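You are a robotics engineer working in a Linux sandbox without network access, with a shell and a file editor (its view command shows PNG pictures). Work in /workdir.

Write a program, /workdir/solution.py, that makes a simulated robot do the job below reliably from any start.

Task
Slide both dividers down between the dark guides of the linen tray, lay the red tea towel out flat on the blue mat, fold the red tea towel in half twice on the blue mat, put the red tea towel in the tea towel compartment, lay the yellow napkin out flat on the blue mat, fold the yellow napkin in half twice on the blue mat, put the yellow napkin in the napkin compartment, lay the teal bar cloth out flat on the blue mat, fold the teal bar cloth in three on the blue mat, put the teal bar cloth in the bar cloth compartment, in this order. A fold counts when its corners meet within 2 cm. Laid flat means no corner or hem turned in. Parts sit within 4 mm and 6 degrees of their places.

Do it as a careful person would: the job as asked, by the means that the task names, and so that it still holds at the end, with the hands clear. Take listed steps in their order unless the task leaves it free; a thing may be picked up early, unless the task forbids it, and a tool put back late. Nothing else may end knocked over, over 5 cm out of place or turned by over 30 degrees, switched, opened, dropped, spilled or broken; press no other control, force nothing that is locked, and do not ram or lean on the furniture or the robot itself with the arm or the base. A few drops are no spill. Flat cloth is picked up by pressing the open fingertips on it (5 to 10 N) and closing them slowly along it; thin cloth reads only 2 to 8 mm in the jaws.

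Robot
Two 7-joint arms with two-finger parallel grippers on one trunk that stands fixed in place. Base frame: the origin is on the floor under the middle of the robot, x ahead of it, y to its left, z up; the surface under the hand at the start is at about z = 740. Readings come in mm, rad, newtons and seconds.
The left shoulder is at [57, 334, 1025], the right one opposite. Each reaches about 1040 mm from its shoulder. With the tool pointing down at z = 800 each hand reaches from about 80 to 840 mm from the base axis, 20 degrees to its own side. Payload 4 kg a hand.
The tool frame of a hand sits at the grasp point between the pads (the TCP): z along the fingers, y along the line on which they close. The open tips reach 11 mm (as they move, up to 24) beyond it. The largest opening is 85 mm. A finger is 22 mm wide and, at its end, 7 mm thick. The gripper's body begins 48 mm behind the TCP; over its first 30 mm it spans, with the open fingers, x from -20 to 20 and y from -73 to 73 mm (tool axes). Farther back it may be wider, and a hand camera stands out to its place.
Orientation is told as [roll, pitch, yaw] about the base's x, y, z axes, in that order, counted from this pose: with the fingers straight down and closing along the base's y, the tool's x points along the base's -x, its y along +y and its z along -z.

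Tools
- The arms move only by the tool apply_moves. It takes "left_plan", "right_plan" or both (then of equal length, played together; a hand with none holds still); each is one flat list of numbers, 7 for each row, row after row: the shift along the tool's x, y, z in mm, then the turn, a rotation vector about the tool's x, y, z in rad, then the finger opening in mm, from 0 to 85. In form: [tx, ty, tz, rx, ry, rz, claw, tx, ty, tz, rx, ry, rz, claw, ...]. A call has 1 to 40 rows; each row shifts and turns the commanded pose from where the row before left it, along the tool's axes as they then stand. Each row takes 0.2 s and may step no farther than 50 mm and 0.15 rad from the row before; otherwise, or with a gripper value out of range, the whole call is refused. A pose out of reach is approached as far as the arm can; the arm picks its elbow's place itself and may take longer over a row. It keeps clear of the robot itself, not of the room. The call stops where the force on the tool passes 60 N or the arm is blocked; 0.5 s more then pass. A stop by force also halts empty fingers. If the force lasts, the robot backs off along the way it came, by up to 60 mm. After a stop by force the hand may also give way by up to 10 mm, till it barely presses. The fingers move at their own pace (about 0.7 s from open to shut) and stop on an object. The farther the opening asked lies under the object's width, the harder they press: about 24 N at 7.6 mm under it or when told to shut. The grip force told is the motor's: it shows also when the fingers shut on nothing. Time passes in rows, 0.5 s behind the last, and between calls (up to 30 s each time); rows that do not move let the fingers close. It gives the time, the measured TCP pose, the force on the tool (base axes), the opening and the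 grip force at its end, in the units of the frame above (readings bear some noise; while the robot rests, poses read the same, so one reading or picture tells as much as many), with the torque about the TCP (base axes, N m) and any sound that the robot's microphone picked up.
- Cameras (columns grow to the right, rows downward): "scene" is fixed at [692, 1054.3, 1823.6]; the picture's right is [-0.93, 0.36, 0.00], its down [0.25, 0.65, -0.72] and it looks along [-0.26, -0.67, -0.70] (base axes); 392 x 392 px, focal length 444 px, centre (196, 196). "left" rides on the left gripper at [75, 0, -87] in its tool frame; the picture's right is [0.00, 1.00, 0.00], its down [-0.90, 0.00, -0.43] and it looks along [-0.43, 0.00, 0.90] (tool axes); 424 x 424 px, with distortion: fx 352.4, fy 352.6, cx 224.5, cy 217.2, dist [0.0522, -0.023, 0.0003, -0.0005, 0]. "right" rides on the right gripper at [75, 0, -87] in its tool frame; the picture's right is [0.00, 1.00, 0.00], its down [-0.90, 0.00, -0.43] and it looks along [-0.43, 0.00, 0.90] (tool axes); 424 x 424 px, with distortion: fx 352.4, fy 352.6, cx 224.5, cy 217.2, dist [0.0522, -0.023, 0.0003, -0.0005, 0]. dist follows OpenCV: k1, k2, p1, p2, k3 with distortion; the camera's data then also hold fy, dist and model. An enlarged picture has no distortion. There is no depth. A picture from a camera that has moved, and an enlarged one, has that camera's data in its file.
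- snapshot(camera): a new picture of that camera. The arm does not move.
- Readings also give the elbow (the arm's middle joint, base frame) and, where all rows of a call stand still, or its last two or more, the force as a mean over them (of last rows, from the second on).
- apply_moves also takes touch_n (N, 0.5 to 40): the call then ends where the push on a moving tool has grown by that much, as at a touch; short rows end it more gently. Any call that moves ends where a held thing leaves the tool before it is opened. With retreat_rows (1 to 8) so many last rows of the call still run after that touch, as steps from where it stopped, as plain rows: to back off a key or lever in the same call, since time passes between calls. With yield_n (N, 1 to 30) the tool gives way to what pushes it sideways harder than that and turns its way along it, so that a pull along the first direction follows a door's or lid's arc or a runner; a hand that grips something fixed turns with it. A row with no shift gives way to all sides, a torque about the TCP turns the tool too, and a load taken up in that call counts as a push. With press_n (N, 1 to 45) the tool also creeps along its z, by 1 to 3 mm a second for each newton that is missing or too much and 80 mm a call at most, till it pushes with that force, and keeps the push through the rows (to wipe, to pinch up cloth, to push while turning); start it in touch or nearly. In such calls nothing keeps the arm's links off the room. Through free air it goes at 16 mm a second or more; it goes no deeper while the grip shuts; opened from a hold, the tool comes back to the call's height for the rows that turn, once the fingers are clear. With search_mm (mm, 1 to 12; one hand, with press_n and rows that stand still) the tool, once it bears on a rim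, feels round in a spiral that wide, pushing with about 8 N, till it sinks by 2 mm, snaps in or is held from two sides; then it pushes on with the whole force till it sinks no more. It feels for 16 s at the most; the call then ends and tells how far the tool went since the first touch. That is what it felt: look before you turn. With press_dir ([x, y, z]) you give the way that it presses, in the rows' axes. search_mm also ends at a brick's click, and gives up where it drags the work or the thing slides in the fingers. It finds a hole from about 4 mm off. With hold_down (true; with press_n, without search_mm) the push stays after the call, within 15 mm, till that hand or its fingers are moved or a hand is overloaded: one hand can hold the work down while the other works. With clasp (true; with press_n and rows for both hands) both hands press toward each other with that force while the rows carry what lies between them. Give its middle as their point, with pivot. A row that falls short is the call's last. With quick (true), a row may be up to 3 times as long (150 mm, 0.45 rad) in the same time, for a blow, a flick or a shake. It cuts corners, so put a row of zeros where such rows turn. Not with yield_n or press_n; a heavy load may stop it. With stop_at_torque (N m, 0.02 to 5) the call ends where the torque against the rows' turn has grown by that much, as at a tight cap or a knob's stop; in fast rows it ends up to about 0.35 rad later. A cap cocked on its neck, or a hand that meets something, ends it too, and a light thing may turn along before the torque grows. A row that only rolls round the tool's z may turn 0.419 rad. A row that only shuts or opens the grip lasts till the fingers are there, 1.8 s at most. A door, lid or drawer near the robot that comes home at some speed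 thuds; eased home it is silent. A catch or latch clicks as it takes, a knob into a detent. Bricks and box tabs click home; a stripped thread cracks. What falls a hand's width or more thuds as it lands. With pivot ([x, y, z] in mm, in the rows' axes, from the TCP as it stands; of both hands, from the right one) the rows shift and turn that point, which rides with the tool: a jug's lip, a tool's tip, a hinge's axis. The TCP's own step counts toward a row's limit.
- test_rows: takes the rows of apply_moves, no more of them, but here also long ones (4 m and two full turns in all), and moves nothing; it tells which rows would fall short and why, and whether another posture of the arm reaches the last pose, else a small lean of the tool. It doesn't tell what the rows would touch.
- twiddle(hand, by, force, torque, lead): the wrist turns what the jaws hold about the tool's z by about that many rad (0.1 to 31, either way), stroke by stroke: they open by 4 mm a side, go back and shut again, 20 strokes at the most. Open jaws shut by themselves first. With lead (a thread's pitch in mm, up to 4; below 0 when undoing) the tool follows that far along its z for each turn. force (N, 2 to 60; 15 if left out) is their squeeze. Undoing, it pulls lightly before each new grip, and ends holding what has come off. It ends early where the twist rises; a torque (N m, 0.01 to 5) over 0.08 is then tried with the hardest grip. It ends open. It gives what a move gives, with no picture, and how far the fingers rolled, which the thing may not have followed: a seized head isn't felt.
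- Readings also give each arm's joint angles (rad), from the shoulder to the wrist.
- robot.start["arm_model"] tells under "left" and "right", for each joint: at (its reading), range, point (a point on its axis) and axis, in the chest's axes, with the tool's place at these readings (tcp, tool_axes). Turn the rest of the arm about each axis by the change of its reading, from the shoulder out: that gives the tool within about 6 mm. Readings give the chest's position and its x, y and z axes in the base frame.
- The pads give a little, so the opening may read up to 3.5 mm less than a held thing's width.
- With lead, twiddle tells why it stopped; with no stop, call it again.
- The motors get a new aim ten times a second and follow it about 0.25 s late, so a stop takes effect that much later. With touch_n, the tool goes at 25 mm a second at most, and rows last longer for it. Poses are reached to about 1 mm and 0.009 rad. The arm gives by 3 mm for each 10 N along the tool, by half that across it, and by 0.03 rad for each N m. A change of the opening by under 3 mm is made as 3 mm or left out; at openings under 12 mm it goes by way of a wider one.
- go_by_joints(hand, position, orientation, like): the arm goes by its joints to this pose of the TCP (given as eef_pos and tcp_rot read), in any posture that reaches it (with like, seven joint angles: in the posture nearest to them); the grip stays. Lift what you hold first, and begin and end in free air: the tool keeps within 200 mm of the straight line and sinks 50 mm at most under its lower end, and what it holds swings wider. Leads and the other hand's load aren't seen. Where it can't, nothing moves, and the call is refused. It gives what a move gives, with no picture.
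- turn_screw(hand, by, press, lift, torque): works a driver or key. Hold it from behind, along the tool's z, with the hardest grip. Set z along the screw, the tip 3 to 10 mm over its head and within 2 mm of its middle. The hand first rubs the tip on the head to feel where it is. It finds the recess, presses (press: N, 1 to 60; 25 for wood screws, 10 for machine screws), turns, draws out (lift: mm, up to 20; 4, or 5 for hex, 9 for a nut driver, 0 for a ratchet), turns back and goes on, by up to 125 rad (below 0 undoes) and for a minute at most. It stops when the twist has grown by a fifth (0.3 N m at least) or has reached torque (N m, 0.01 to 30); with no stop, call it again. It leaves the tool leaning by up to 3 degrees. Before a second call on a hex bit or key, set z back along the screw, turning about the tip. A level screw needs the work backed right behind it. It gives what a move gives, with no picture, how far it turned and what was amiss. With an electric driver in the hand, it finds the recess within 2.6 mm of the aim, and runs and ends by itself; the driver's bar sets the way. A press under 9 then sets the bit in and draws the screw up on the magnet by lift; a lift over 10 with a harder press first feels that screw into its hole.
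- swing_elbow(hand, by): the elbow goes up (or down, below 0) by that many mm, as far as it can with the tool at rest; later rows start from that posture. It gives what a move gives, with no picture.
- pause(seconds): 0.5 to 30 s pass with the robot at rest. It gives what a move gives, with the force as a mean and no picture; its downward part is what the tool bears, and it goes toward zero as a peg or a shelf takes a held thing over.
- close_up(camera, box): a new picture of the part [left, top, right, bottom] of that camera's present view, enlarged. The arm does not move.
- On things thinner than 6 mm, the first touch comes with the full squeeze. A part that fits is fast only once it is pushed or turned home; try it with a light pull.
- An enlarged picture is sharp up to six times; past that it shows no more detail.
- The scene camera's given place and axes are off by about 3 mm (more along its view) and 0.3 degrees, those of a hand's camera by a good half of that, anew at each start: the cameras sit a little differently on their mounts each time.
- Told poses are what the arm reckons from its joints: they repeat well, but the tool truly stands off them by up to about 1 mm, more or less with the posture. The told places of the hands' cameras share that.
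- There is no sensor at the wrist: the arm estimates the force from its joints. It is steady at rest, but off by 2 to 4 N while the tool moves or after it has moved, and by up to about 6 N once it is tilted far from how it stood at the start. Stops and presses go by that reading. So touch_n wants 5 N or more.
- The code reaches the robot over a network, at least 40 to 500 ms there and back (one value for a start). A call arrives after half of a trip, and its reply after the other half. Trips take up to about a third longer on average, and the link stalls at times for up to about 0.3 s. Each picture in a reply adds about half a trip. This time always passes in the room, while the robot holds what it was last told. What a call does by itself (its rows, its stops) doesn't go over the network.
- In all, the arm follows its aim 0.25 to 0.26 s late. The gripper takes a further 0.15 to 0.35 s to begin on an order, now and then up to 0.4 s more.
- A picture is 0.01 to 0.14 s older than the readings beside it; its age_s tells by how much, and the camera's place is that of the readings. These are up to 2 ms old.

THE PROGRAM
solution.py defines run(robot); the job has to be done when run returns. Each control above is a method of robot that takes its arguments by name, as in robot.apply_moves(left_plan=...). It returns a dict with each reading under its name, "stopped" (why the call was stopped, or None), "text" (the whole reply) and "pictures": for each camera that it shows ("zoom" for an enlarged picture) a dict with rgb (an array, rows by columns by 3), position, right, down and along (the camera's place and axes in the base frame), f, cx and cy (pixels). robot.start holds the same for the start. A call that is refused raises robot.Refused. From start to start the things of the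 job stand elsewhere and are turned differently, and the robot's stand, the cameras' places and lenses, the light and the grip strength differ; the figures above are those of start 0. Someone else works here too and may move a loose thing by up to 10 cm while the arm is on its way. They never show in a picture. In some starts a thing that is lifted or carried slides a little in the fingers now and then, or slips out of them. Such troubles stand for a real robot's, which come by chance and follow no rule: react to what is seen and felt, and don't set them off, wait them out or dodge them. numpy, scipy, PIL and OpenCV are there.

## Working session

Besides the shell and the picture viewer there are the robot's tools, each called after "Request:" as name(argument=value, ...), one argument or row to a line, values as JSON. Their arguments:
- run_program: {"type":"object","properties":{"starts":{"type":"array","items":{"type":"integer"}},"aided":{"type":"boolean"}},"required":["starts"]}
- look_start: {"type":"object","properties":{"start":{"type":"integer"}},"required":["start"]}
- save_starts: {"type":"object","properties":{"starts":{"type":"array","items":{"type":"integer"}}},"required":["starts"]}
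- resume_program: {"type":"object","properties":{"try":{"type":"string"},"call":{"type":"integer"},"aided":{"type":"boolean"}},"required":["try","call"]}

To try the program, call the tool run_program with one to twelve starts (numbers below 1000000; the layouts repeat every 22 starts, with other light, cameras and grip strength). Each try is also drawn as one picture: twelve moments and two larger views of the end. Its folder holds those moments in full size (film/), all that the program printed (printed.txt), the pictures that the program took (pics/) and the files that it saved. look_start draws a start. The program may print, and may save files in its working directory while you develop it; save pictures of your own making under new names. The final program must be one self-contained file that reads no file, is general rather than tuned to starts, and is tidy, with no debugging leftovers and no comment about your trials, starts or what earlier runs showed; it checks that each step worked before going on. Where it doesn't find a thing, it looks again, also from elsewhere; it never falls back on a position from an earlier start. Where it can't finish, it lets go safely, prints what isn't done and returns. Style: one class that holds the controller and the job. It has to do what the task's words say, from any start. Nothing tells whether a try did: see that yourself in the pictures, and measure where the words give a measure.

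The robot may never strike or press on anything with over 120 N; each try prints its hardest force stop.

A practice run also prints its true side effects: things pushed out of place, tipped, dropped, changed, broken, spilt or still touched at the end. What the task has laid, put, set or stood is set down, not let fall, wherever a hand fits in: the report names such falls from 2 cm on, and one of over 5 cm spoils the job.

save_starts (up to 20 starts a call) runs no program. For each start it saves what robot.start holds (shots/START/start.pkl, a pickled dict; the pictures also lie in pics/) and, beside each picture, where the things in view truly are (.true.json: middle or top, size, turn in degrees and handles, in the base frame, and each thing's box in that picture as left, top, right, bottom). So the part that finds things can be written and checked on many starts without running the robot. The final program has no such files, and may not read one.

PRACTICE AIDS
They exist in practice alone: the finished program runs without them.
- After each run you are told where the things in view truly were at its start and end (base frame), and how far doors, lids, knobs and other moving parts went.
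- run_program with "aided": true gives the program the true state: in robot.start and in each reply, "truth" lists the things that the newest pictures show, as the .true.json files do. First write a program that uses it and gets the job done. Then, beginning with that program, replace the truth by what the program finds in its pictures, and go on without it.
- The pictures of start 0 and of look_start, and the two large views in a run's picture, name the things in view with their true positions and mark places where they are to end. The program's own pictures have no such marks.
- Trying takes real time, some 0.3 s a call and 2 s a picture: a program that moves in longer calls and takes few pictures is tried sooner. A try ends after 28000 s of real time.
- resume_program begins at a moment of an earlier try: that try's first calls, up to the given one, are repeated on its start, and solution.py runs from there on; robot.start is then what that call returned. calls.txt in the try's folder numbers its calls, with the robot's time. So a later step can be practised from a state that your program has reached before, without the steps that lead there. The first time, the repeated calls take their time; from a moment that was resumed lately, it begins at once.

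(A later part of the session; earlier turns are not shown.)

```bash
cd /workdir; cat dev/stages.py; for n in 111 116 96 97 98 99; do echo "=== $n"; grep -E "RES (choice|stage|put|held|ends|time)|< (hang_up|take_tip|hand_over|trace_hem|lay_out|open_in_air|choose_corner None)|> (do_cloth|give_up)|PK .* at tip|left the tool" runs/062_start$n/log.txt | sed -e 's/spot: \[[^]]*\], //' -e 's/yaw: [-0-9.]*, //' | awk '/at tip/{sub(/\(0\.[0-9]+.*/,"")} /left the tool/{$0=substr($0,1,16) " LEFT THE TOOL"} {print}' | awk '/do_cloth/{p=1} p' | cut -c1-170; done
```

```text
"""stages.py RUN colour stage... : top views of the looks that matched these stages."""
import sys, re; sys.path.insert(0, '/workdir/dev')
from show import *
def looks(run):
    out = []
    for d in sorted(glob.glob(f'/workdir/runs/{run}*')):
        L = sorted(glob.glob(d + '/look*.pkl')); st = []; seen = False
        for l in open(d + '/log.txt'):
            if '  Q ' in l: seen = True
            m = re.search(r'RES stage (\w+) (\w+)', l)
            if m and seen: st.append(m.groups()); seen = False
        out += [(f, *s) for f, s in zip(L, st)]
    return out
if __name__ == '__main__':
    fs = [f for f, c, s in looks(sys.argv[1]) if c in sys.argv[2].split(',') and s in sys.argv[3].split(',')]
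    tile([look(f, half=int(sys.argv[5]), step=float(sys.argv[6])) for f in fs], int(sys.argv[4])); print(len(fs))
=== 111
[ 93   189  241] > do_cloth yellow
[103   218  360] < hang_up left
[115   234  424] RES choice {roll: -0.28, slant: 0.65, cost: 0.58, risk: 0.10, sure: True}
[120   244  464] PK 1 take_tip at tip r w38.1 c1 [20, -2, -4] 
[121   247  471] < take_tip True
[124   256  519] < hand_over True
[138   320  726] < trace_hem 275.00
[147   340  807] < lay_out True
[147   340  807] < open_in_air True
[150   344  814] RES stage yellow 0 (0.99, 748.0, [[603, 184, 743], [609, -88, 743], [334, -94, 743], [328, 182, 743]]) pairs [272. 272. 275. 275.] spread 390.0
[164   370  898] RES stage yellow 1 (0.47, 763.0, [[389, 147, 743], [388, -124, 743], [389, -130, 744], [385, 147, 744]]) pairs [4. 6. 6. 4.] spread 277.0
[177   400  995] RES held left 1.9 20.9
[179   402 1004] RES ends [[512, 157], [398, 161], [517, -123], [384, -122]] 28 [408, -95] (0.45, 768.0, [[398, 143, 764], [390, -117, 743], [389, -122, 744], [399, 143, 
[187   417 1053] RES stage yellow 2 (0.24, 773.0, [[387, -122, 746], [391, -121, 743], [390, -126, 744], [391, -127, 746]]) pairs [4. 4. 1. 1.] spread 6.0
[201   449 1153] RES held right 3.2 20.5
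[209   469 1222] RES put yellow -12.39 [-3.5  1.5] 0.82 (0.23, 778.0, [[477, -460, 751], [482, -462, 749], [482, -466, 750], [481, -466, 751]]) spread 8.0
[209   469 1222] > do_cloth red
[219   502 1308] < hang_up left
[247   548 1475] RES choice {roll: -0.28, slant: 0.18, cost: 0.87, risk: 0.15, sure: True}
[252   559 1504] PK 10 take_tip at tip r w38.1 c0 [14, -2, -21] 
[253   561 1510] < take_tip True
[256   571 1550] < hand_over True
[285   713 1975] LEFT THE TOOL
[288   727 2021] < trace_hem 273.00
[291   736 2059] < hand_over True
[340   927 2700] RES choice {roll: 0.42, slant: 0.94, cost: 2.66, risk: 0.20, sure: False}
[345   940 2736] PK 11 take_tip at tip r w38.3 c3 [20, -6, 1] 
[346   943 2743] < take_tip True
[349   951 2783] < hand_over True
[369   989 2934] RES choice {roll: -0.28, slant: 1.10, cost: 1.86, risk: 0.55, sure: False}
[374  1004 2985] PK 12 take_tip at tip l w38.3 c1 [6, -23, 6] 
[376  1008 2996] < take_tip False
[396  1038 3082] RES choice {roll: -0.28, slant: 1.02, cost: 1.02, risk: 0.15, sure: True}
[401  1053 3124] PK 13 take_tip at tip l w38.1 c1 [7, -2, -13] 
[402  1055 3129] < take_tip True
[405  1064 3164] < hand_over True
[419  1102 3264] < open_in_air False
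[419  1102 3264] > give_up_hold
[429  1125 3311] RES stage red none (0.16, 831.0, [[395, -85, 743], [498, -94, 765], [461, -39, 755], [497, -11, 743]]) pairs [80. 66. 46. 46.] spread 126.0
[433  1139 3320] RES time up
=== 116
[170   311  425] > do_cloth red
[184   350  550] < hang_up left
[212   389  704] RES choice {roll: -0.14, slant: 0.58, cost: 1.11, risk: 0.00, sure: True}
[217   399  742] PK 1 take_tip at tip r w38.4 c1 [18, -6, -26] 
[218   401  748] < take_tip True
[221   410  792] < hand_over True
[240   501 1106] < trace_hem 273.00
[243   509 1133] < hand_over True
[258   594 1391] < trace_hem 412.00
[267   614 1471] < lay_out True
[267   614 1471] < open_in_air True
[270   619 1477] RES stage red none (0.74, 764.0, [[579, 394, 743], [318, 308, 743], [450, -81, 741], [464, 16, 745]]) pairs [275. 275.  98.  98.] spread 492.0
[274   631 1485] RES time up
=== 96
[ 99   165  222] > do_cloth red
[109   188  303] < hang_up left
[129   209  429] RES choice {roll: 0.00, slant: 0.59, cost: 1.81, risk: 0.30, sure: False}
[134   222  501] PK 1 take_tip at tip r w37.6 c1 [33, 7, 2] 
[135   223  508] < take_tip True
[138   231  546] < hand_over True
[158   255  642] RES choice {roll: 0.28, slant: 0.56, cost: 1.18, risk: 0.00, sure: True}
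[163   264  673] PK 2 take_tip at tip l w37.6 c3 [26, 5, -6] 
[164   265  677] < take_tip True
[167   274  717] < hand_over True
[184   344  999] < trace_hem 273.00
[187   351 1027] < hand_over True
[202   431 1256] < trace_hem 412.00
[211   450 1320] < lay_out True
[211   450 1320] < open_in_air True
[214   454 1325] RES stage red 0 (0.99, 748.0, [[310, 201, 743], [586, 182, 743], [568, -225, 743], [290, -212, 743]]) pairs [277. 277. 278. 278.] spread 498.0
[228   481 1405] RES stage red 1 (0.5, 756.0, [[319, 194, 745], [322, 188, 743], [320, -223, 743], [318, -223, 744]]) pairs [7. 7. 2. 2.] spread 417.0
[241   505 1467] RES held left 2.3 36.6
[243   507 1476] RES ends [[432, 204], [304, 198], [458, -218], [321, -223]] 28 [367, -194] (0.5, 766.0, [[313, 182, 759], [303, 183, 747], [323, -223, 743], [320, -222, 
[251   521 1512] RES stage red 2 (0.26, 770.0, [[331, -225, 746], [316, -214, 747], [323, -223, 743], [320, -223, 745]]) pairs [ 8. 10.  3.  3.] spread 19.0
[261   540 1544] RES stage red 2 (0.26, 770.0, [[333, -145, 746], [317, -132, 747], [325, -144, 743], [322, -144, 745]]) pairs [ 8. 13.  3.  3.] spread 21.0
[275   564 1618] RES held right 5.6 36.6
[283   582 1693] RES put red -5.53 [ 2.04 -5.17] 0.75 (0.24, 791.0, [[607, -539, 765], [611, -531, 764], [590, -533, 749], [589, -522, 791]]) spread 25.0
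[283   582 1693] > do_cloth yellow
[293   609 1784] < hang_up left
[317   637 1913] RES choice {roll: -0.42, slant: 0.79, cost: 1.89, risk: 0.00, sure: False}
[322   650 1975] PK 11 take_tip at tip r w38.3 c2 [30, 0, -5] 
[323   652 1982] < take_tip True
[326   660 2024] < hand_over True
[350   692 2143] RES choice {roll: 0.28, slant: 0.46, cost: 0.88, risk: 0.10, sure: True}
[355   701 2170] PK 12 take_tip at tip l w37.6 c0 [20, 0, -14] 
[356   702 2174] < take_tip True
[359   711 2199] < hand_over True
[376   768 2373] < trace_hem 275.00
[386   787 2435] < lay_out True
[386   787 2435] < open_in_air True
[389   791 2440] RES stage yellow 0 (0.97, 750.0, [[553, 165, 743], [560, -107, 743], [291, -128, 743], [278, 146, 743]]) pairs [272. 270. 270. 274.] spread 393.0
[403   818 2526] RES stage yellow 1 (0.5, 753.0, [[322, 151, 743], [328, -123, 743], [322, -130, 743], [320, 145, 743]]) pairs [6. 9. 9. 6.] spread 281.0
[416   842 2601] RES held left 2.0 36.8
[418   843 2609] RES ends [[451, 148], [322, 156], [464, -119], [324, -128]] 28 [356, -100] (0.49, 764.0, [[324, 146, 760], [331, -121, 743], [326, -128, 743], [327, 142,
[426   856 2655] RES stage yellow 2 (0.26, 759.0, [[318, -126, 745], [330, -122, 743], [326, -128, 743], [321, -127, 744]]) pairs [3. 7. 5. 3.] spread 13.0
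[433   870 2683] LEFT THE TOOL
[445   893 2760] RES held right 3.6 37.0
[453   910 2850] RES put yellow 2.98 [-8.05 13.47] 0.83 (0.23, 778.0, [[427, -459, 762], [408, -448, 748], [408, -457, 755], [427, -460, 761]]) spread 22.0
=== 97
[ 96   158  209] > do_cloth yellow
[106   178  285] < hang_up left
[126   201  401] RES choice {roll: 0.14, slant: 0.48, cost: 0.90, risk: 0.00, sure: True}
[131   210  439] PK 1 take_tip at tip r w38.0 c0 [19, 0, -19] 
[132   211  445] < take_tip True
[135   218  488] < hand_over True
[149   284  724] < trace_hem 275.00
[159   302  800] < lay_out True
[159   302  800] < open_in_air True
[162   307  808] RES stage yellow 0 (0.99, 747.0, [[553, -82, 743], [562, 189, 744], [290, 210, 744], [280, -62, 743]]) pairs [271. 271. 272. 272.] spread 393.0
[176   333  897] RES stage yellow 1 (0.5, 758.0, [[327, -84, 743], [326, 190, 743], [320, 192, 745], [340, -82, 745]]) pairs [13.  6.  6. 13.] spread 276.0
[189   358  979] RES held left 2.3 22.0
[191   359  986] RES ends [[436, 191], [317, 202], [469, -72], [325, -86]] 28 [364, -56] (0.47, 769.0, [[329, -86, 743], [322, 185, 756], [335, 194, 769], [340, -78, 745]
[199   372 1030] RES stage yellow 2 (0.27, 766.0, [[331, -90, 743], [325, -85, 745], [335, -99, 743], [340, -81, 744]]) pairs [ 8.  8. 10. 13.] spread 19.0
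[213   398 1113] RES held right 3.2 22.1
[221   414 1164] RES put yellow 4.13 [-3.22 11.91] 0.90 (0.26, 772.0, [[413, -410, 749], [412, -397, 751], [425, -416, 750], [431, -409, 750]]) spread 23.0
[221   414 1164] > do_cloth red
[231   434 1215] < hang_up left
[251   455 1285] RES choice {roll: -0.14, slant: 0.38, cost: 1.00, risk: 0.10, sure: True}
[256   463 1312] PK 10 take_tip at tip r w38.3 c1 [23, 4, -17] 
[257   464 1316] < take_tip True
[260   473 1349] < hand_over True
[304   535 1544] RES choice {roll: -0.56, slant: 0.64, cost: 1.30, risk: 0.45, sure: False}
[309   549 1583] PK 11 take_tip at tip l w37.7 c3 [-15, -61, 10] 
[311   552 1590] < take_tip False
[347   597 1738] RES choice {roll: -0.56, slant: 0.64, cost: 1.79, risk: 0.50, sure: False}
[352   611 1786] PK 12 take_tip at tip l w38.0 c3 [18, -24, 12] 
[353   612 1790] < take_tip True
[356   620 1821] < hand_over True
[380   655 1939] RES choice {roll: -0.00, slant: 0.99, cost: 1.56, risk: 0.25, sure: False}
[385   668 1982] PK 13 take_tip at tip r w37.7 c1 [21, 17, 2] 
[386   670 1987] < take_tip True
[389   678 2019] < hand_over True
[393   690 2064] < open_in_air False
[393   690 2064] > give_up_hold
[403   709 2116] RES stage red none (0.17, 803.0, [[445, -24, 754], [456, 73, 763], [444, 50, 743], [414, -36, 751]]) pairs [33. 26. 26. 33.] spread 117.0
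[407   720 2128] RES time up
=== 98
[ 94   196  250] > do_cloth red
[104   228  389] < hang_up left
[124   258  528] RES choice {roll: 0.00, slant: 0.69, cost: 0.34, risk: 0.50, sure: False}
[129   270  576] PK 1 take_tip at tip r w37.6 c1 [12, 13, -39] 
[130   273  583] < take_tip True
[133   282  620] < hand_over True
[165   343  861] RES choice {roll: 0.28, slant: 0.56, cost: 0.93, risk: 0.10, sure: True}
[170   357  919] PK 2 take_tip at tip l w38.4 c3 [35, -4, -14] 
[171   360  926] < take_tip True
[174   368  977] < hand_over True
[195   474 1275] LEFT THE TOOL
[210   548 1478] < trace_hem 273.00
[213   557 1503] < hand_over True
[246   748 2080] < trace_hem 412.00
[256   771 2165] < lay_out True
[256   771 2165] < open_in_air True
[259   775 2171] RES stage red none (0.8, 763.0, [[418, 110, 743], [544, 70, 743], [652, -305, 757], [381, -300, 751]]) pairs [132. 132. 271. 271.] spread 476.0
[263   791 2182] RES time up
=== 99
[ 95   158  223] > do_cloth yellow
[105   183  316] < hang_up left
[133   218  496] RES choice {roll: 0.56, slant: 0.32, cost: 1.41, risk: 0.00, sure: True}
[138   227  534] PK 1 take_tip at tip r w37.7 c0 [21, -1, -21] 
[139   229  539] < take_tip True
[142   235  567] < hand_over True
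[154   282  730] < trace_hem 275.00
[163   298  800] < lay_out True
[163   298  800] < open_in_air True
[166   302  807] RES stage yellow 0 (0.98, 750.0, [[548, -82, 744], [547, 188, 745], [275, 198, 744], [273, -74, 750]]) pairs [270. 270. 272. 272.] spread 391.0
[180   330  915] RES stage yellow 1 (0.49, 766.0, [[323, -68, 743], [342, 202, 743], [339, 201, 745], [336, -72, 751]]) pairs [14.  3.  3. 14.] spread 274.0
[193   355 1004] RES held left 2.0 22.1
[195   356 1011] RES ends [[466, 160], [357, 200], [473, -61], [331, -57]] 28 [354, -31] (0.38, 779.0, [[332, -50, 743], [339, 164, 747], [343, 164, 749], [346, -54, 750]
[203   369 1049] RES stage yellow 2 (0.26, 769.0, [[332, -51, 743], [319, -28, 744], [325, -33, 743], [346, -55, 752]]) pairs [15.  8.  8. 15.] spread 38.0
[217   396 1133] RES held right 2.9 22.1
[225   412 1185] RES put yellow 20.99 [-0.89 31.46] 0.87 (0.23, 784.0, [[424, -408, 749], [428, -389, 753], [432, -393, 750], [450, -420, 753]]) spread 38.0
[228   414 1188] RES stage yellow none (0.23, 784.0, [[424, -408, 749], [428, -389, 753], [432, -393, 750], [450, -420, 753]]) pairs [17.  6.  6. 29.] spread 38.0
[242   460 1294] < hang_up right
[276   499 1428] RES choice {roll: -0.28, slant: 0.56, cost: 0.74, risk: 0.50, sure: False}
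[281   510 1469] PK 10 take_tip at tip l w37.7 c0 [-5, 1, 48] 
[282   511 1474] < take_tip True
[285   518 1506] < hand_over True
[317   568 1695] RES choice {roll: -0.56, slant: 0.64, cost: 1.32, risk: 0.00, sure: True}
[322   576 1731] PK 11 take_tip at tip r w37.7 c2 [23, 0, -15] 
[323   578 1735] < take_tip True
[326   586 1775] < hand_over True
[338   645 1962] < trace_hem 275.00
[340   649 1977] LEFT THE TOOL
[340   649 1977] < lay_out False
[340   649 1977] < open_in_air False
[340   649 1977] > give_up_hold
[350   670 2027] RES stage yellow none (0.27, 791.0, [[416, -22, 743], [374, 4, 744], [467, 72, 743], [445, -74, 753]]) pairs [ 49.  49. 107.  60.] spread 148.0
[354   682 2038] RES time up
```

```bash
cd /workdir; cat > dev/sum.sh <<'EOF'
#!/bin/bash
# sum.sh RUN starts...
r=$1; shift
for n in "$@"; do echo "=== $n"; grep -E "RES (choice|stage|put|held|time)|< (hang_up|take_tip False|hand_over False|lay_out False|choose_corner None)|trace_hem|> (do_cloth|give_up)|PK .* (at tip|down)|left the tool|EXC|REFUSED" /workdir/runs/${r}_start$n/log.txt | sed -e 's/spot: \[[^]]*\], //' -e 's/yaw: [-0-9.]*, //' | awk '/at tip|lay_out down/{sub(/\(0\.[0-9]+.*/,"")} /left the tool/{$0=substr($0,1,16) " LEFT THE TOOL"} {print}' | awk '/do_cloth/{p=1} p' | sed -E 's/^\[ *([0-9]+) +([0-9]+) +[0-9]+\]/\1 \2/' | cut -c1-170; done
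EOF
chmod +x dev/sum.sh; dev/sum.sh 062 102 103 105 106
```

```text
=== 102
101 189 > do_cloth red
111 214 < hang_up left
127 234 RES choice {roll: -0.56, slant: 0.72, cost: 1.82, risk: 0.05, sure: False}
132 245 PK 1 take_tip at tip r w37.8 c0 [22, -13, -27] 
176 316 RES choice {roll: 0.14, slant: 0.58, cost: 1.05, risk: 0.00, sure: True}
181 326 PK 2 take_tip at tip l w38.2 c2 [21, -3, 10] 
185 337 > trace_hem right red [273.00, 412.00] 26 1.13
204 423 > trace_hem right red [273.00, 412.00] 46 0.83
223 506 LEFT THE TOOL
235 524 RES choice {roll: 0.28, slant: 0.56, cost: 0.70, risk: 0.00, sure: True}
240 534 PK 3 take_tip at tip r w37.4 c0 [22, 2, -17] 
244 544 > trace_hem left red [273.00, 412.00] 26 1.11
260 613 < trace_hem 273.00
263 621 > trace_hem right red [412.00] 26 0.55
268 637 LEFT THE TOOL
268 637 > trace_hem right red [412.00] 46 0.25
283 721 < trace_hem 412.00
291 737 PK 5 lay_out down l w1.6 c1 [16, 0, -22] r w1.6 c2 [-12, 1, -39] 
296 746 RES stage red none (0.95, 761.0, [[295, 71, 743], [559, 127, 743], [629, -263, 761], [382, -290, 743]]) pairs [270. 270. 248. 248.] spread 472.0
300 760 RES time up
=== 103
97 191 > do_cloth yellow
107 221 < hang_up left
131 254 RES choice {roll: -0.14, slant: 0.48, cost: 0.90, risk: 0.05, sure: True}
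136 264 PK 1 take_tip at tip r w37.5 c0 [21, -1, -17] 
140 275 > trace_hem left yellow [275.00] 26 1.03
153 326 < trace_hem 275.00
160 340 PK 3 lay_out down l w1.6 c1 [14, -1, -17] r w1.6 c0 [19, 0, -18] 
165 349 RES stage yellow 0 (0.99, 749.0, [[552, -146, 743], [551, 126, 743], [281, 136, 743], [279, -138, 743]]) pairs [272. 270. 270. 273.] spread 391.0
179 376 RES stage yellow 1 (0.5, 762.0, [[336, -175, 743], [344, 96, 743], [337, 104, 744], [333, -173, 744]]) pairs [ 4. 11. 11.  4.] spread 279.0
192 405 RES held left 1.9 19.4
202 421 RES stage yellow 2 (0.24, 779.0, [[339, -174, 743], [351, -158, 746], [390, -179, 744], [333, -165, 744]]) pairs [11. 19. 44. 11.] spread 59.0
216 450 RES held right 2.8 19.4
224 468 RES put yellow 18.94 [-9.76 52.88] 0.95 (0.25, 785.0, [[450, -545, 749], [449, -505, 754], [488, -531, 751], [441, -531, 752]]) spread 47.0
227 472 RES stage yellow none (0.25, 785.0, [[450, -545, 749], [449, -505, 754], [488, -531, 751], [441, -531, 752]]) pairs [17. 27. 40. 17.] spread 47.0
241 523 < hang_up right
265 556 RES choice {roll: 0.56, slant: 0.72, cost: 2.24, risk: 0.50, sure: False}
270 571 PK 10 take_tip at tip l w38.4 c0 [28, -4, 2] 
298 623 RES choice {roll: 0.42, slant: 0.44, cost: 1.25, risk: 0.00, sure: True}
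303 633 PK 11 take_tip at tip r w38.4 c2 [20, 0, -19] 
307 642 > trace_hem left yellow [275.00] 26 0.99
319 708 < trace_hem 275.00
321 712 LEFT THE TOOL
321 712 < lay_out False
321 712 > give_up_hold
331 734 RES stage yellow none (0.29, 786.0, [[400, -198, 743], [386, -201, 746], [525, -33, 745], [473, -86, 743]]) pairs [14. 14. 74. 74.] spread 218.0
335 748 RES time up
=== 105
96 165 > do_cloth yellow
106 193 < hang_up left
122 212 RES choice {roll: 0.28, slant: 0.56, cost: 1.04, risk: 0.10, sure: True}
127 224 PK 1 take_tip at tip r w37.6 c2 [21, -4, -1] 
131 234 > trace_hem left yellow [275.00] 26 1.11
144 289 < trace_hem 275.00
151 303 PK 3 lay_out down l w1.6 c3 [29, 4, -17] r w1.6 c2 [22, 0, -3] 
156 311 RES stage yellow 0 (0.96, 750.0, [[280, 136, 745], [289, -135, 745], [563, -129, 744], [552, 139, 743]]) pairs [271. 271. 268. 268.] spread 388.0
170 337 RES stage yellow 1 (0.51, 755.0, [[319, 101, 746], [321, -172, 747], [321, -175, 743], [322, 96, 743]]) pairs [6. 3. 3. 6.] spread 276.0
183 364 RES held left 1.9 44.5
193 380 RES stage yellow 2 (0.26, 775.0, [[346, -186, 743], [326, -170, 746], [325, -174, 743], [328, -172, 748]]) pairs [23.  3.  4.  3.] spread 26.0
207 409 RES held right 3.2 45.0
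215 428 RES put yellow 6.62 [10.28 13.8 ] 0.96 (0.24, 787.0, [[443, -527, 760], [411, -490, 782], [410, -493, 783], [433, -511, 757]]) spread 49.0
215 428 > do_cloth red
227 453 > give_up_hold
237 472 RES stage red none (0.22, 801.0, [[778, 350, 741], [807, 301, 741], [755, 241, 741], [577, 350, 741]]) pairs [ 57.  57.  79. 201.] spread 235.0
251 526 < hang_up left
263 539 RES choice {roll: -0.28, slant: 0.37, cost: 0.97, risk: 0.00, sure: True}
268 548 PK 10 take_tip at tip r w37.6 c1 [19, 1, -18] 
272 558 > trace_hem left red [273.00, 412.00] 26 0.92
289 640 < trace_hem 273.00
292 648 > trace_hem right red [412.00] 26 0.55
308 740 < trace_hem 412.00
315 754 PK 12 lay_out down l w1.9 c0 [19, 0, -19] r w1.6 c3 [22, 0, -5] 
320 763 RES stage red 0 (0.99, 747.0, [[560, 131, 743], [286, 140, 743], [271, -274, 743], [547, -281, 745]]) pairs [274. 274. 276. 276.] spread 498.0
334 790 RES stage red 1 (0.51, 758.0, [[324, 143, 743], [320, 143, 744], [319, -273, 745], [323, -271, 743]]) pairs [4. 4. 4. 4.] spread 416.0
347 818 RES held left 2.4 44.7
357 836 RES stage red 2 (0.26, 764.0, [[316, -262, 747], [329, -268, 746], [321, -271, 745], [325, -269, 743]]) pairs [10.  4.  4.  4.] spread 14.0
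367 856 RES stage red 2 (0.26, 764.0, [[317, -180, 747], [329, -187, 746], [322, -191, 745], [326, -189, 743]]) pairs [12.  4.  4.  4.] spread 14.0
381 883 RES held right 3.5 44.6
389 903 RES put red -20.41 [-4.53 -4.5 ] 0.66 (0.25, 768.0, [[619, -593, 757], [616, -596, 755], [608, -598, 751], [614, -604, 749]]) spread 12.0
=== 106
93 152 > do_cloth red
103 179 < hang_up left
123 200 RES choice {roll: -0.60, slant: 0.44, cost: 3.03, risk: 0.25, sure: False}
128 210 PK 1 take_tip at tip r w38.4 c0 [20, -4, -16] 
172 273 RES choice {roll: 0.42, slant: 0.44, cost: 0.90, risk: 0.00, sure: True}
177 283 PK 2 take_tip at tip l w38.0 c2 [3, 16, 5] 
181 294 > trace_hem right red [273.00, 412.00] 26 0.99
200 376 < trace_hem 273.00
203 383 > trace_hem left red [412.00] 26 0.55
220 477 < trace_hem 412.00
227 491 PK 4 lay_out down l w1.5 c0 [2, -1, -47] r w1.5 c3 [25, 0, -14] 
232 497 RES stage red none (0.97, 753.0, [[645, 118, 749], [381, 178, 742], [306, -229, 743], [569, -277, 746]]) pairs [271. 271. 267. 267.] spread 492.0
243 538 < hang_up left
263 558 RES choice {roll: 0.56, slant: 0.49, cost: 1.46, risk: 0.35, sure: False}
268 567 PK 5 take_tip at tip r w38.0 c1 [19, -10, 7] 
270 570 < take_tip False
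282 581 RES choice {roll: 0.14, slant: 0.28, cost: 1.08, risk: 0.10, sure: True}
287 591 PK 6 take_tip at tip r w38.0 c1 [20, -2, -15] 
291 600 > trace_hem left red [273.00, 412.00] 26 0.83
309 684 < trace_hem 273.00
312 691 > trace_hem right red [412.00] 26 0.55
330 806 > trace_hem right red [412.00] 46 0.25
366 923 RES choice {roll: 0.56, slant: 0.64, cost: 1.83, risk: 0.40, sure: False}
371 938 PK 7 take_tip at tip r w38.0 c3 [-28, -56, 12] 
373 940 < take_tip False
401 980 RES choice {roll: -0.60, slant: 0.57, cost: 1.85, risk: 0.45, sure: False}
406 991 PK 8 take_tip at tip r w38.0 c2 [-6, 2, 41] 
408 994 < take_tip False
408 994 > give_up_hold
418 1016 RES stage red none (0.19, 794.0, [[426, -119, 774], [436, -107, 768], [409, -49, 753], [499, -139, 743]]) pairs [16. 16. 64. 71.] spread 127.0
422 1024 RES time up
```

```bash
cd /workdir; for n in 111 116 96 97 98 102 105 106; do echo "=== $n"; awk '/> trace_hem/{printf "\n%s\n   ", substr($0,1,80)} /\] slid/{printf "(%s %s) ", $(NF-1), $NF} /left the tool/{printf "LOST "} /< trace_hem/{printf "-> %s", $NF} /stopped in row/ && !/touch_n/ && !/left the tool/ {printf "STOP "}' runs/062_start$n/log.txt; echo; done
```

```text
=== 111

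[124   256  519] > trace_hem left yellow [275.00] 26 1.20
   (1.6 7) (1.6 20) (1.6 34) (1.6 48) (1.6 62) (1.6 76) (0.0 90) (1.6 71) -> 275.00
[256   571 1550] > trace_hem left red [273.00, 412.00] 26 0.73
   (2.4 6) (0.0 20) (2.4 8) (2.4 20) (2.4 34) (2.4 48) (0.0 62) (2.4 43) (2.4 31) 
[276   678 1865] > trace_hem left red [273.00, 412.00] 46 0.43
   (1.9 7) (0.0 20) LOST (8.9 1) (1.9 2) -> 273.00
[291   736 2059] > trace_hem right red [412.00] 26 0.55
   (0.0 -7) 
[296   766 2160] > trace_hem right red [412.00] 46 0.25
   (2.4 -5) (2.7 -20) (2.7 -34) (2.7 -48) (2.7 -62) (2.4 -76) (2.7 -90) (2.7 -104) (2.7 -118) (0.0 -132) (2.4 -112) (2.4 -103) 
[405  1064 3164] > trace_hem right red [273.00, 412.00] 26 1.57
   (0.0 -6) 
[410  1078 3204] > trace_hem right red [273.00, 412.00] 46 1.27
   (0.0 -7) 
=== 116

[221   410  792] > trace_hem left red [273.00, 412.00] 26 1.13
   (2.0 6) (0.0 20) (1.6 6) (2.0 20) (2.0 34) (1.6 48) (1.6 62) (1.6 76) (0.0 90) (2.0 71) -> 273.00
[243   509 1133] > trace_hem right red [412.00] 26 0.55
   (2.4 -6) (2.4 -20) (2.4 -35) (2.4 -48) (2.0 -62) (2.4 -76) (2.4 -90) (0.0 -105) (2.0 -86) -> 412.00
=== 96

[167   274  717] > trace_hem right red [273.00, 412.00] 26 1.11
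   (1.6 -7) (0.0 -20) (2.0 -5) (2.0 -20) (2.0 -35) (2.0 -48) (1.6 -62) (0.0 -77) (1.6 -57) -> 273.00
[187   351 1027] > trace_hem left red [412.00] 26 0.55
   (1.6 7) (1.6 20) (1.6 34) (1.6 48) (1.6 61) (2.0 76) (2.0 90) (0.0 104) (2.0 84) -> 412.00
[359   711 2199] > trace_hem right yellow [275.00] 26 1.01
   STOP (9.5 -26) 
[364   726 2252] > trace_hem right yellow [275.00] 46 0.71
   (1.6 -4) (1.6 -20) (1.6 -34) (1.6 -48) (0.0 -61) (1.6 -44) -> 275.00LOST 
=== 97

[135   218  488] > trace_hem left yellow [275.00] 26 1.03
   (1.7 6) (1.7 21) (1.7 34) (1.7 48) (1.7 62) (0.0 76) (1.7 58) -> 275.00
=== 98

[174   368  977] > trace_hem right red [273.00, 412.00] 26 1.11
   (1.9 -5) (0.0 -21) (1.6 -6) (1.9 -20) (1.9 -33) (1.9 -48) (3.5 -61) (1.9 -76) (0.0 -90) (2.4 -71) LOST (8.8 -61) 
[195   474 1275] > trace_hem right red [273.00, 412.00] 46 0.81
   (2.4 -7) (0.0 -21) (1.9 -6) (1.9 -20) (2.4 -34) (0.0 -48) (1.9 -30) -> 273.00
[213   557 1503] > trace_hem left red [412.00] 26 0.55
   (2.4 4) (2.4 20) (2.4 34) (2.4 49) (2.4 62) (2.4 76) (2.4 90) (2.4 104) (0.0 118) (2.4 100) (2.9 87) 
[232   672 1839] > trace_hem left red [412.00] 46 0.25
   (2.4 6) (2.4 20) (2.4 34) (2.4 47) (2.4 62) (1.9 75) (0.0 89) (1.9 70) -> 412.00
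=== 102

[185   337  919] > trace_hem right red [273.00, 412.00] 26 1.13
   (2.0 -5) (0.0 -20) (2.0 -7) (2.0 -20) (2.3 -34) (2.3 -48) (0.0 -62) (2.3 -42) (2.3 -33) 
[204   423 1141] > trace_hem right red [273.00, 412.00] 46 0.83
   (2.0 -7) (0.0 -20) (2.0 -6) (2.0 -20) (2.0 -34) (2.3 -48) (0.0 -62) (2.3 -44) LOST (8.6 -32) 
[244   544 1478] > trace_hem left red [273.00, 412.00] 26 1.11
   (2.0 6) (0.0 20) (2.0 7) (1.6 20) (1.6 34) (2.0 48) (0.0 62) (1.6 44) -> 273.00
[263   621 1717] > trace_hem right red [412.00] 26 0.55
   LOST (7.4 0) 
[268   637 1770] > trace_hem right red [412.00] 46 0.25
   (2.0 -6) (2.0 -21) (2.0 -35) (2.0 -48) (2.3 -62) (2.3 -76) (2.0 -90) (0.0 -104) (2.0 -86) -> 412.00
=== 105

[131   234  545] > trace_hem left yellow [275.00] 26 1.11
   (1.6 8) (1.6 20) (1.6 34) (1.6 48) (1.6 62) (0.0 77) (1.6 58) -> 275.00
[272   558 1523] > trace_hem left red [273.00, 412.00] 26 0.92
   (1.6 6) (0.0 20) (1.9 7) (1.6 20) (1.6 33) (1.6 48) (1.9 63) (0.0 76) (1.9 57) -> 273.00
[292   648 1792] > trace_hem right red [412.00] 26 0.55
   (1.6 -5) (1.9 -21) (1.9 -34) (1.9 -47) (1.9 -62) (1.9 -76) (1.6 -90) (1.6 -104) (0.0 -117) (1.6 -99) -> 412.00
=== 106

[181   294  862] > trace_hem right red [273.00, 412.00] 26 0.99
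   (1.5 -5) (0.0 -21) (1.5 -6) (1.9 -19) (1.9 -34) (1.5 -48) (1.5 -62) (1.5 -76) (0.0 -90) (1.5 -72) -> 273.00
[203   383 1132] > trace_hem left red [412.00] 26 0.55
   (2.3 7) (2.3 20) (2.3 34) (2.3 48) (2.3 61) (2.3 76) (2.3 90) (2.3 103) (1.9 119) (0.0 131) (1.5 114) -> 412.00
[291   600 1763] > trace_hem left red [273.00, 412.00] 26 0.83
   (1.5 6) (0.0 20) (1.5 5) (1.9 20) (1.9 34) (1.5 47) (1.5 62) (1.5 76) (0.0 89) (1.5 70) -> 273.00
[312   691 2066] > trace_hem right red [412.00] 26 0.55
   (2.3 -6) (2.3 -20) (2.3 -35) (2.3 -48) (2.3 -62) (2.3 -76) (2.3 -90) (0.0 -103) (2.3 -84) (2.3 -73) 
[330   806 2423] > trace_hem right red [412.00] 46 0.25
   (2.3 -6) (2.3 -21) (2.3 -34) (2.3 -48) (2.3 -62) (0.0 -75) (2.3 -57) (2.3 -48) 
```

```bash
cd /workdir; cat dev/peeks.py; cat dev/show.py; grep -h "PK.*lay_out down" runs/062_start{116,98,102,106,96,105}/log.txt | cut -c1-250; python3 dev/stages.py 062 red none 4 330 1.6
```

```text
"""peeks.py RUNGLOB regex cols size : tile the peeks whose PK log lines match."""
import sys, re; sys.path.insert(0, '/workdir/dev')
from show import *
ims = []; size = int(sys.argv[4])
for d in sorted(sum([glob.glob(f'/workdir/runs/{g}') for g in sys.argv[1].split(',')], [])):
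    for l in open(d + '/log.txt'):
        m = re.search(r'PK (\d+) (.*)', l)
        if m and re.search(sys.argv[2], m.group(2)):
            n = int(m.group(1))
            for k in ([n - 1, n] if ' down ' in l else [n]):
                im = cv2.resize(cv2.imread(f'{d}/peek{k:02d}.png')[..., ::-1], (size, size)); cv2.putText(im, f'{d[-2:]}/{k}', (5, size - 8), 0, .6, (0, 255, 0), 2); ims.append(im)
            if len(sys.argv) > 5: print(d[-2:], m.group(0)[:int(sys.argv[5])])
tile(ims, int(sys.argv[3]))
import sys, glob, pickle, os
sys.path.insert(0, '/workdir/dev')
import numpy as np, cv2
import job
from job import *
def load(f):
    d = pickle.load(open(f, 'rb')); d['pic']['tint'] = tint_of(d['pic']['rgb']); return d
def top(pic, middle, half=220, z=744., step=1.0):
    P = grid(middle, half, step)
    u = project(pic, np.dstack([P, np.full(P.shape[:2], z)])).astype(np.float32) - .5
    im = cv2.remap(pic['rgb'], u, None, cv2.INTER_LINEAR)
    im = np.clip(im * 1.35, 0, 255).astype(np.uint8)
    return im, lambda p: (int(round((p[1] - P[0, 0, 1]) / step)), int(round((p[0] - P[0, 0, 0]) / step)))
def shot(d, n): return load(glob.glob(f'{d}/shot{n:03d}_*.pkl')[0])
def look(f, half=220, step=1.25, label=True):
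    L = pickle.load(open(f, 'rb')); d = os.path.dirname(f); sh = L['shape']
    im, px = top(shot(d, L['shots'][0])['pic'], sh['middle'], half, step=step)
    for p in sh['outline'][::5]: cv2.circle(im, px(p), 0, (255, 255, 255))
    for c in sh.get('corners', []):
        cv2.circle(im, px(c['tip']), 2, (0, 255, 0), -1); x, y = px(c['tip'] - 26 * c['inward'])
        h = c.get('height')
        if label: cv2.putText(im, f"{np.degrees(c['angle']):.0f} h{'-' if h is None else int(h)}", (x - 20, y + 3), 0, .36, (0, 255, 0))
    if L['truth']:
        for j, p in enumerate(L['truth']['own_corners']):
            cv2.circle(im, px(p), 5, (255, 0, 255), 1); cv2.putText(im, str(j), (px(p)[0] + 5, px(p)[1]), 0, .36, (255, 120, 255))
    cv2.putText(im, f"{os.path.basename(d)} {os.path.basename(f)[4:7]} {L['truth'] and L['truth']['lies_open']}", (3, 12), 0, .4, (255, 255, 0))
    return im
def tile(ims, cols, out='/workdir/dev/v.png'):
    ims = list(ims); ims += [ims[0] * 0] * (-len(ims) % cols)
    cv2.imwrite(out, np.vstack([np.hstack(ims[k:k + cols]) for k in range(0, len(ims), cols)])[..., ::-1])
if __name__ == '__main__':
    tile([look(f, step=float(sys.argv[2])) for f in sys.argv[3:]], int(sys.argv[1]))
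[265   610 1458] PK 3 lay_out down l w2.0 c0 [16, 0, -25] r w2.0 c3 [3, 56, 47] (0.66, 794.0, [[553, 419, 774], [317, 303, 743], [447, -76, 741], [465, 22, 745]])
[254   765 2153] PK 4 lay_out down l w1.9 c1 [31, -25, 26] r w2.4 c2 [37, -29, -13] (0.75, 787.0, [[419, 109, 743], [545, 66, 743], [626, -280, 787], [379, -301, 751]])
[291   737 2100] PK 5 lay_out down l w1.6 c1 [16, 0, -22] r w1.6 c2 [-12, 1, -39] (0.86, 808.0, [[301, 66, 743], [553, 123, 771], [561, -246, 790], [381, -291, 745]])
[227   491 1469] PK 4 lay_out down l w1.5 c0 [2, -1, -47] r w1.5 c3 [25, 0, -14] (0.88, 807.0, [[563, 135, 792], [369, 176, 741], [309, -227, 743], [563, -272, 772]])
[209   445 1309] PK 4 lay_out down l w2.0 c1 [5, 0, -46] r w2.0 c2 [22, -1, -18] (0.96, 790.0, [[311, 201, 743], [562, 187, 790], [559, -221, 774], [289, -212, 743]])
[384   783 2427] PK 14 lay_out down l w1.6 c0 [13, 1, -16] r w1.6 c1 [33, -6, -28] (0.94, 774.0, [[545, 164, 770], [550, -105, 764], [291, -128, 743], [277, 146, 743]])
[151   303  796] PK 3 lay_out down l w1.6 c3 [29, 4, -17] r w1.6 c2 [22, 0, -3] (0.93, 773.0, [[280, 136, 745], [288, -135, 745], [557, -131, 762], [543, 139, 760]])
[315   754 2116] PK 12 lay_out down l w1.9 c0 [19, 0, -19] r w1.6 c3 [22, 0, -5] (0.98, 771.0, [[555, 132, 770], [287, 141, 743], [269, -274, 743], [538, -288, 761]])
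7
```

View /workdir/dev/v.png

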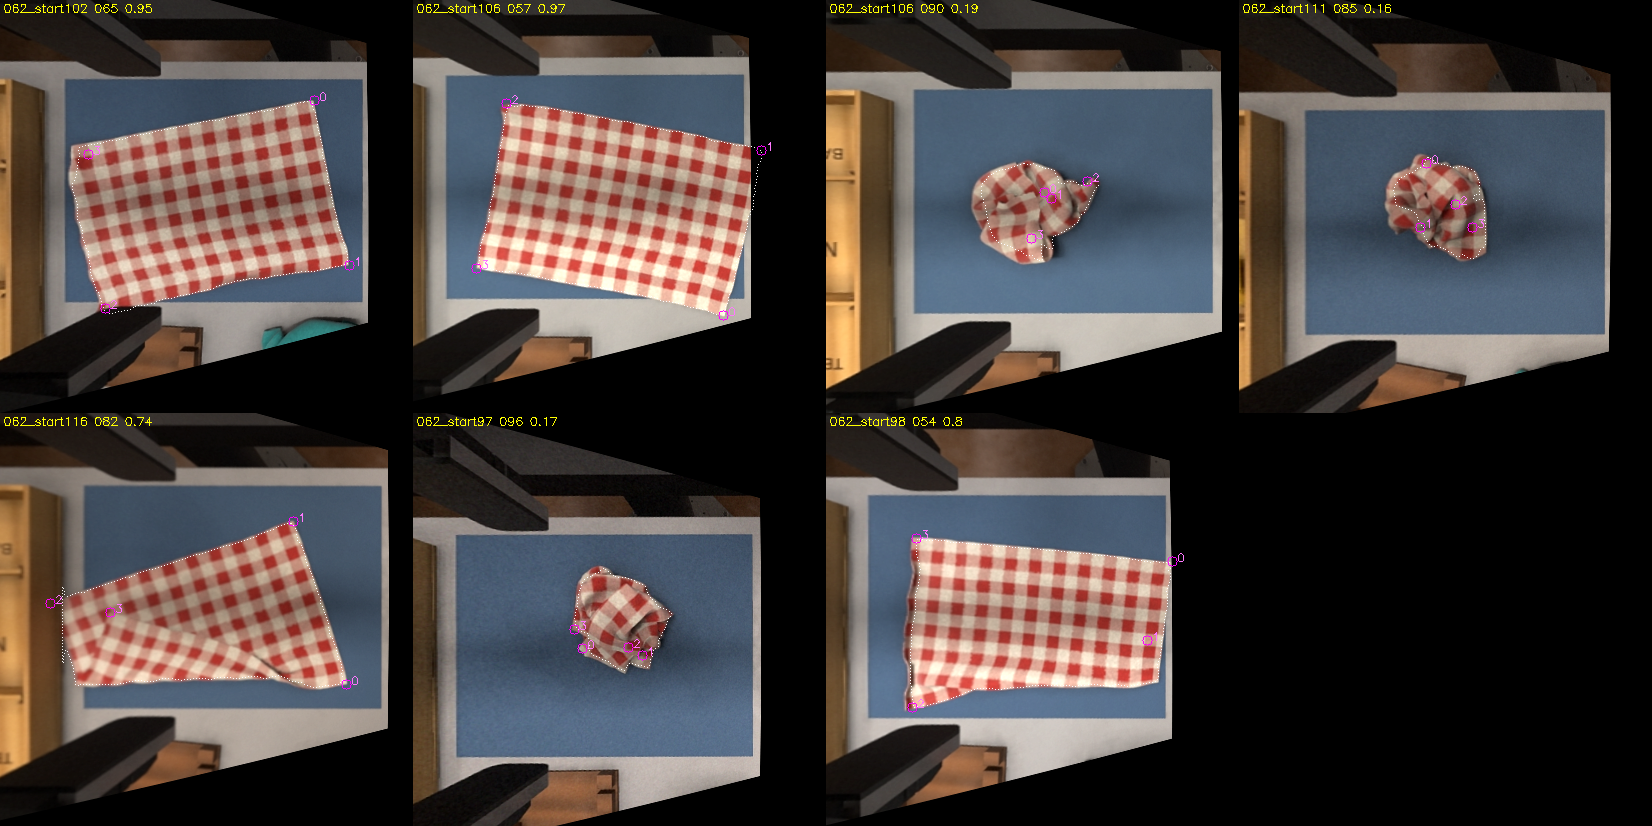

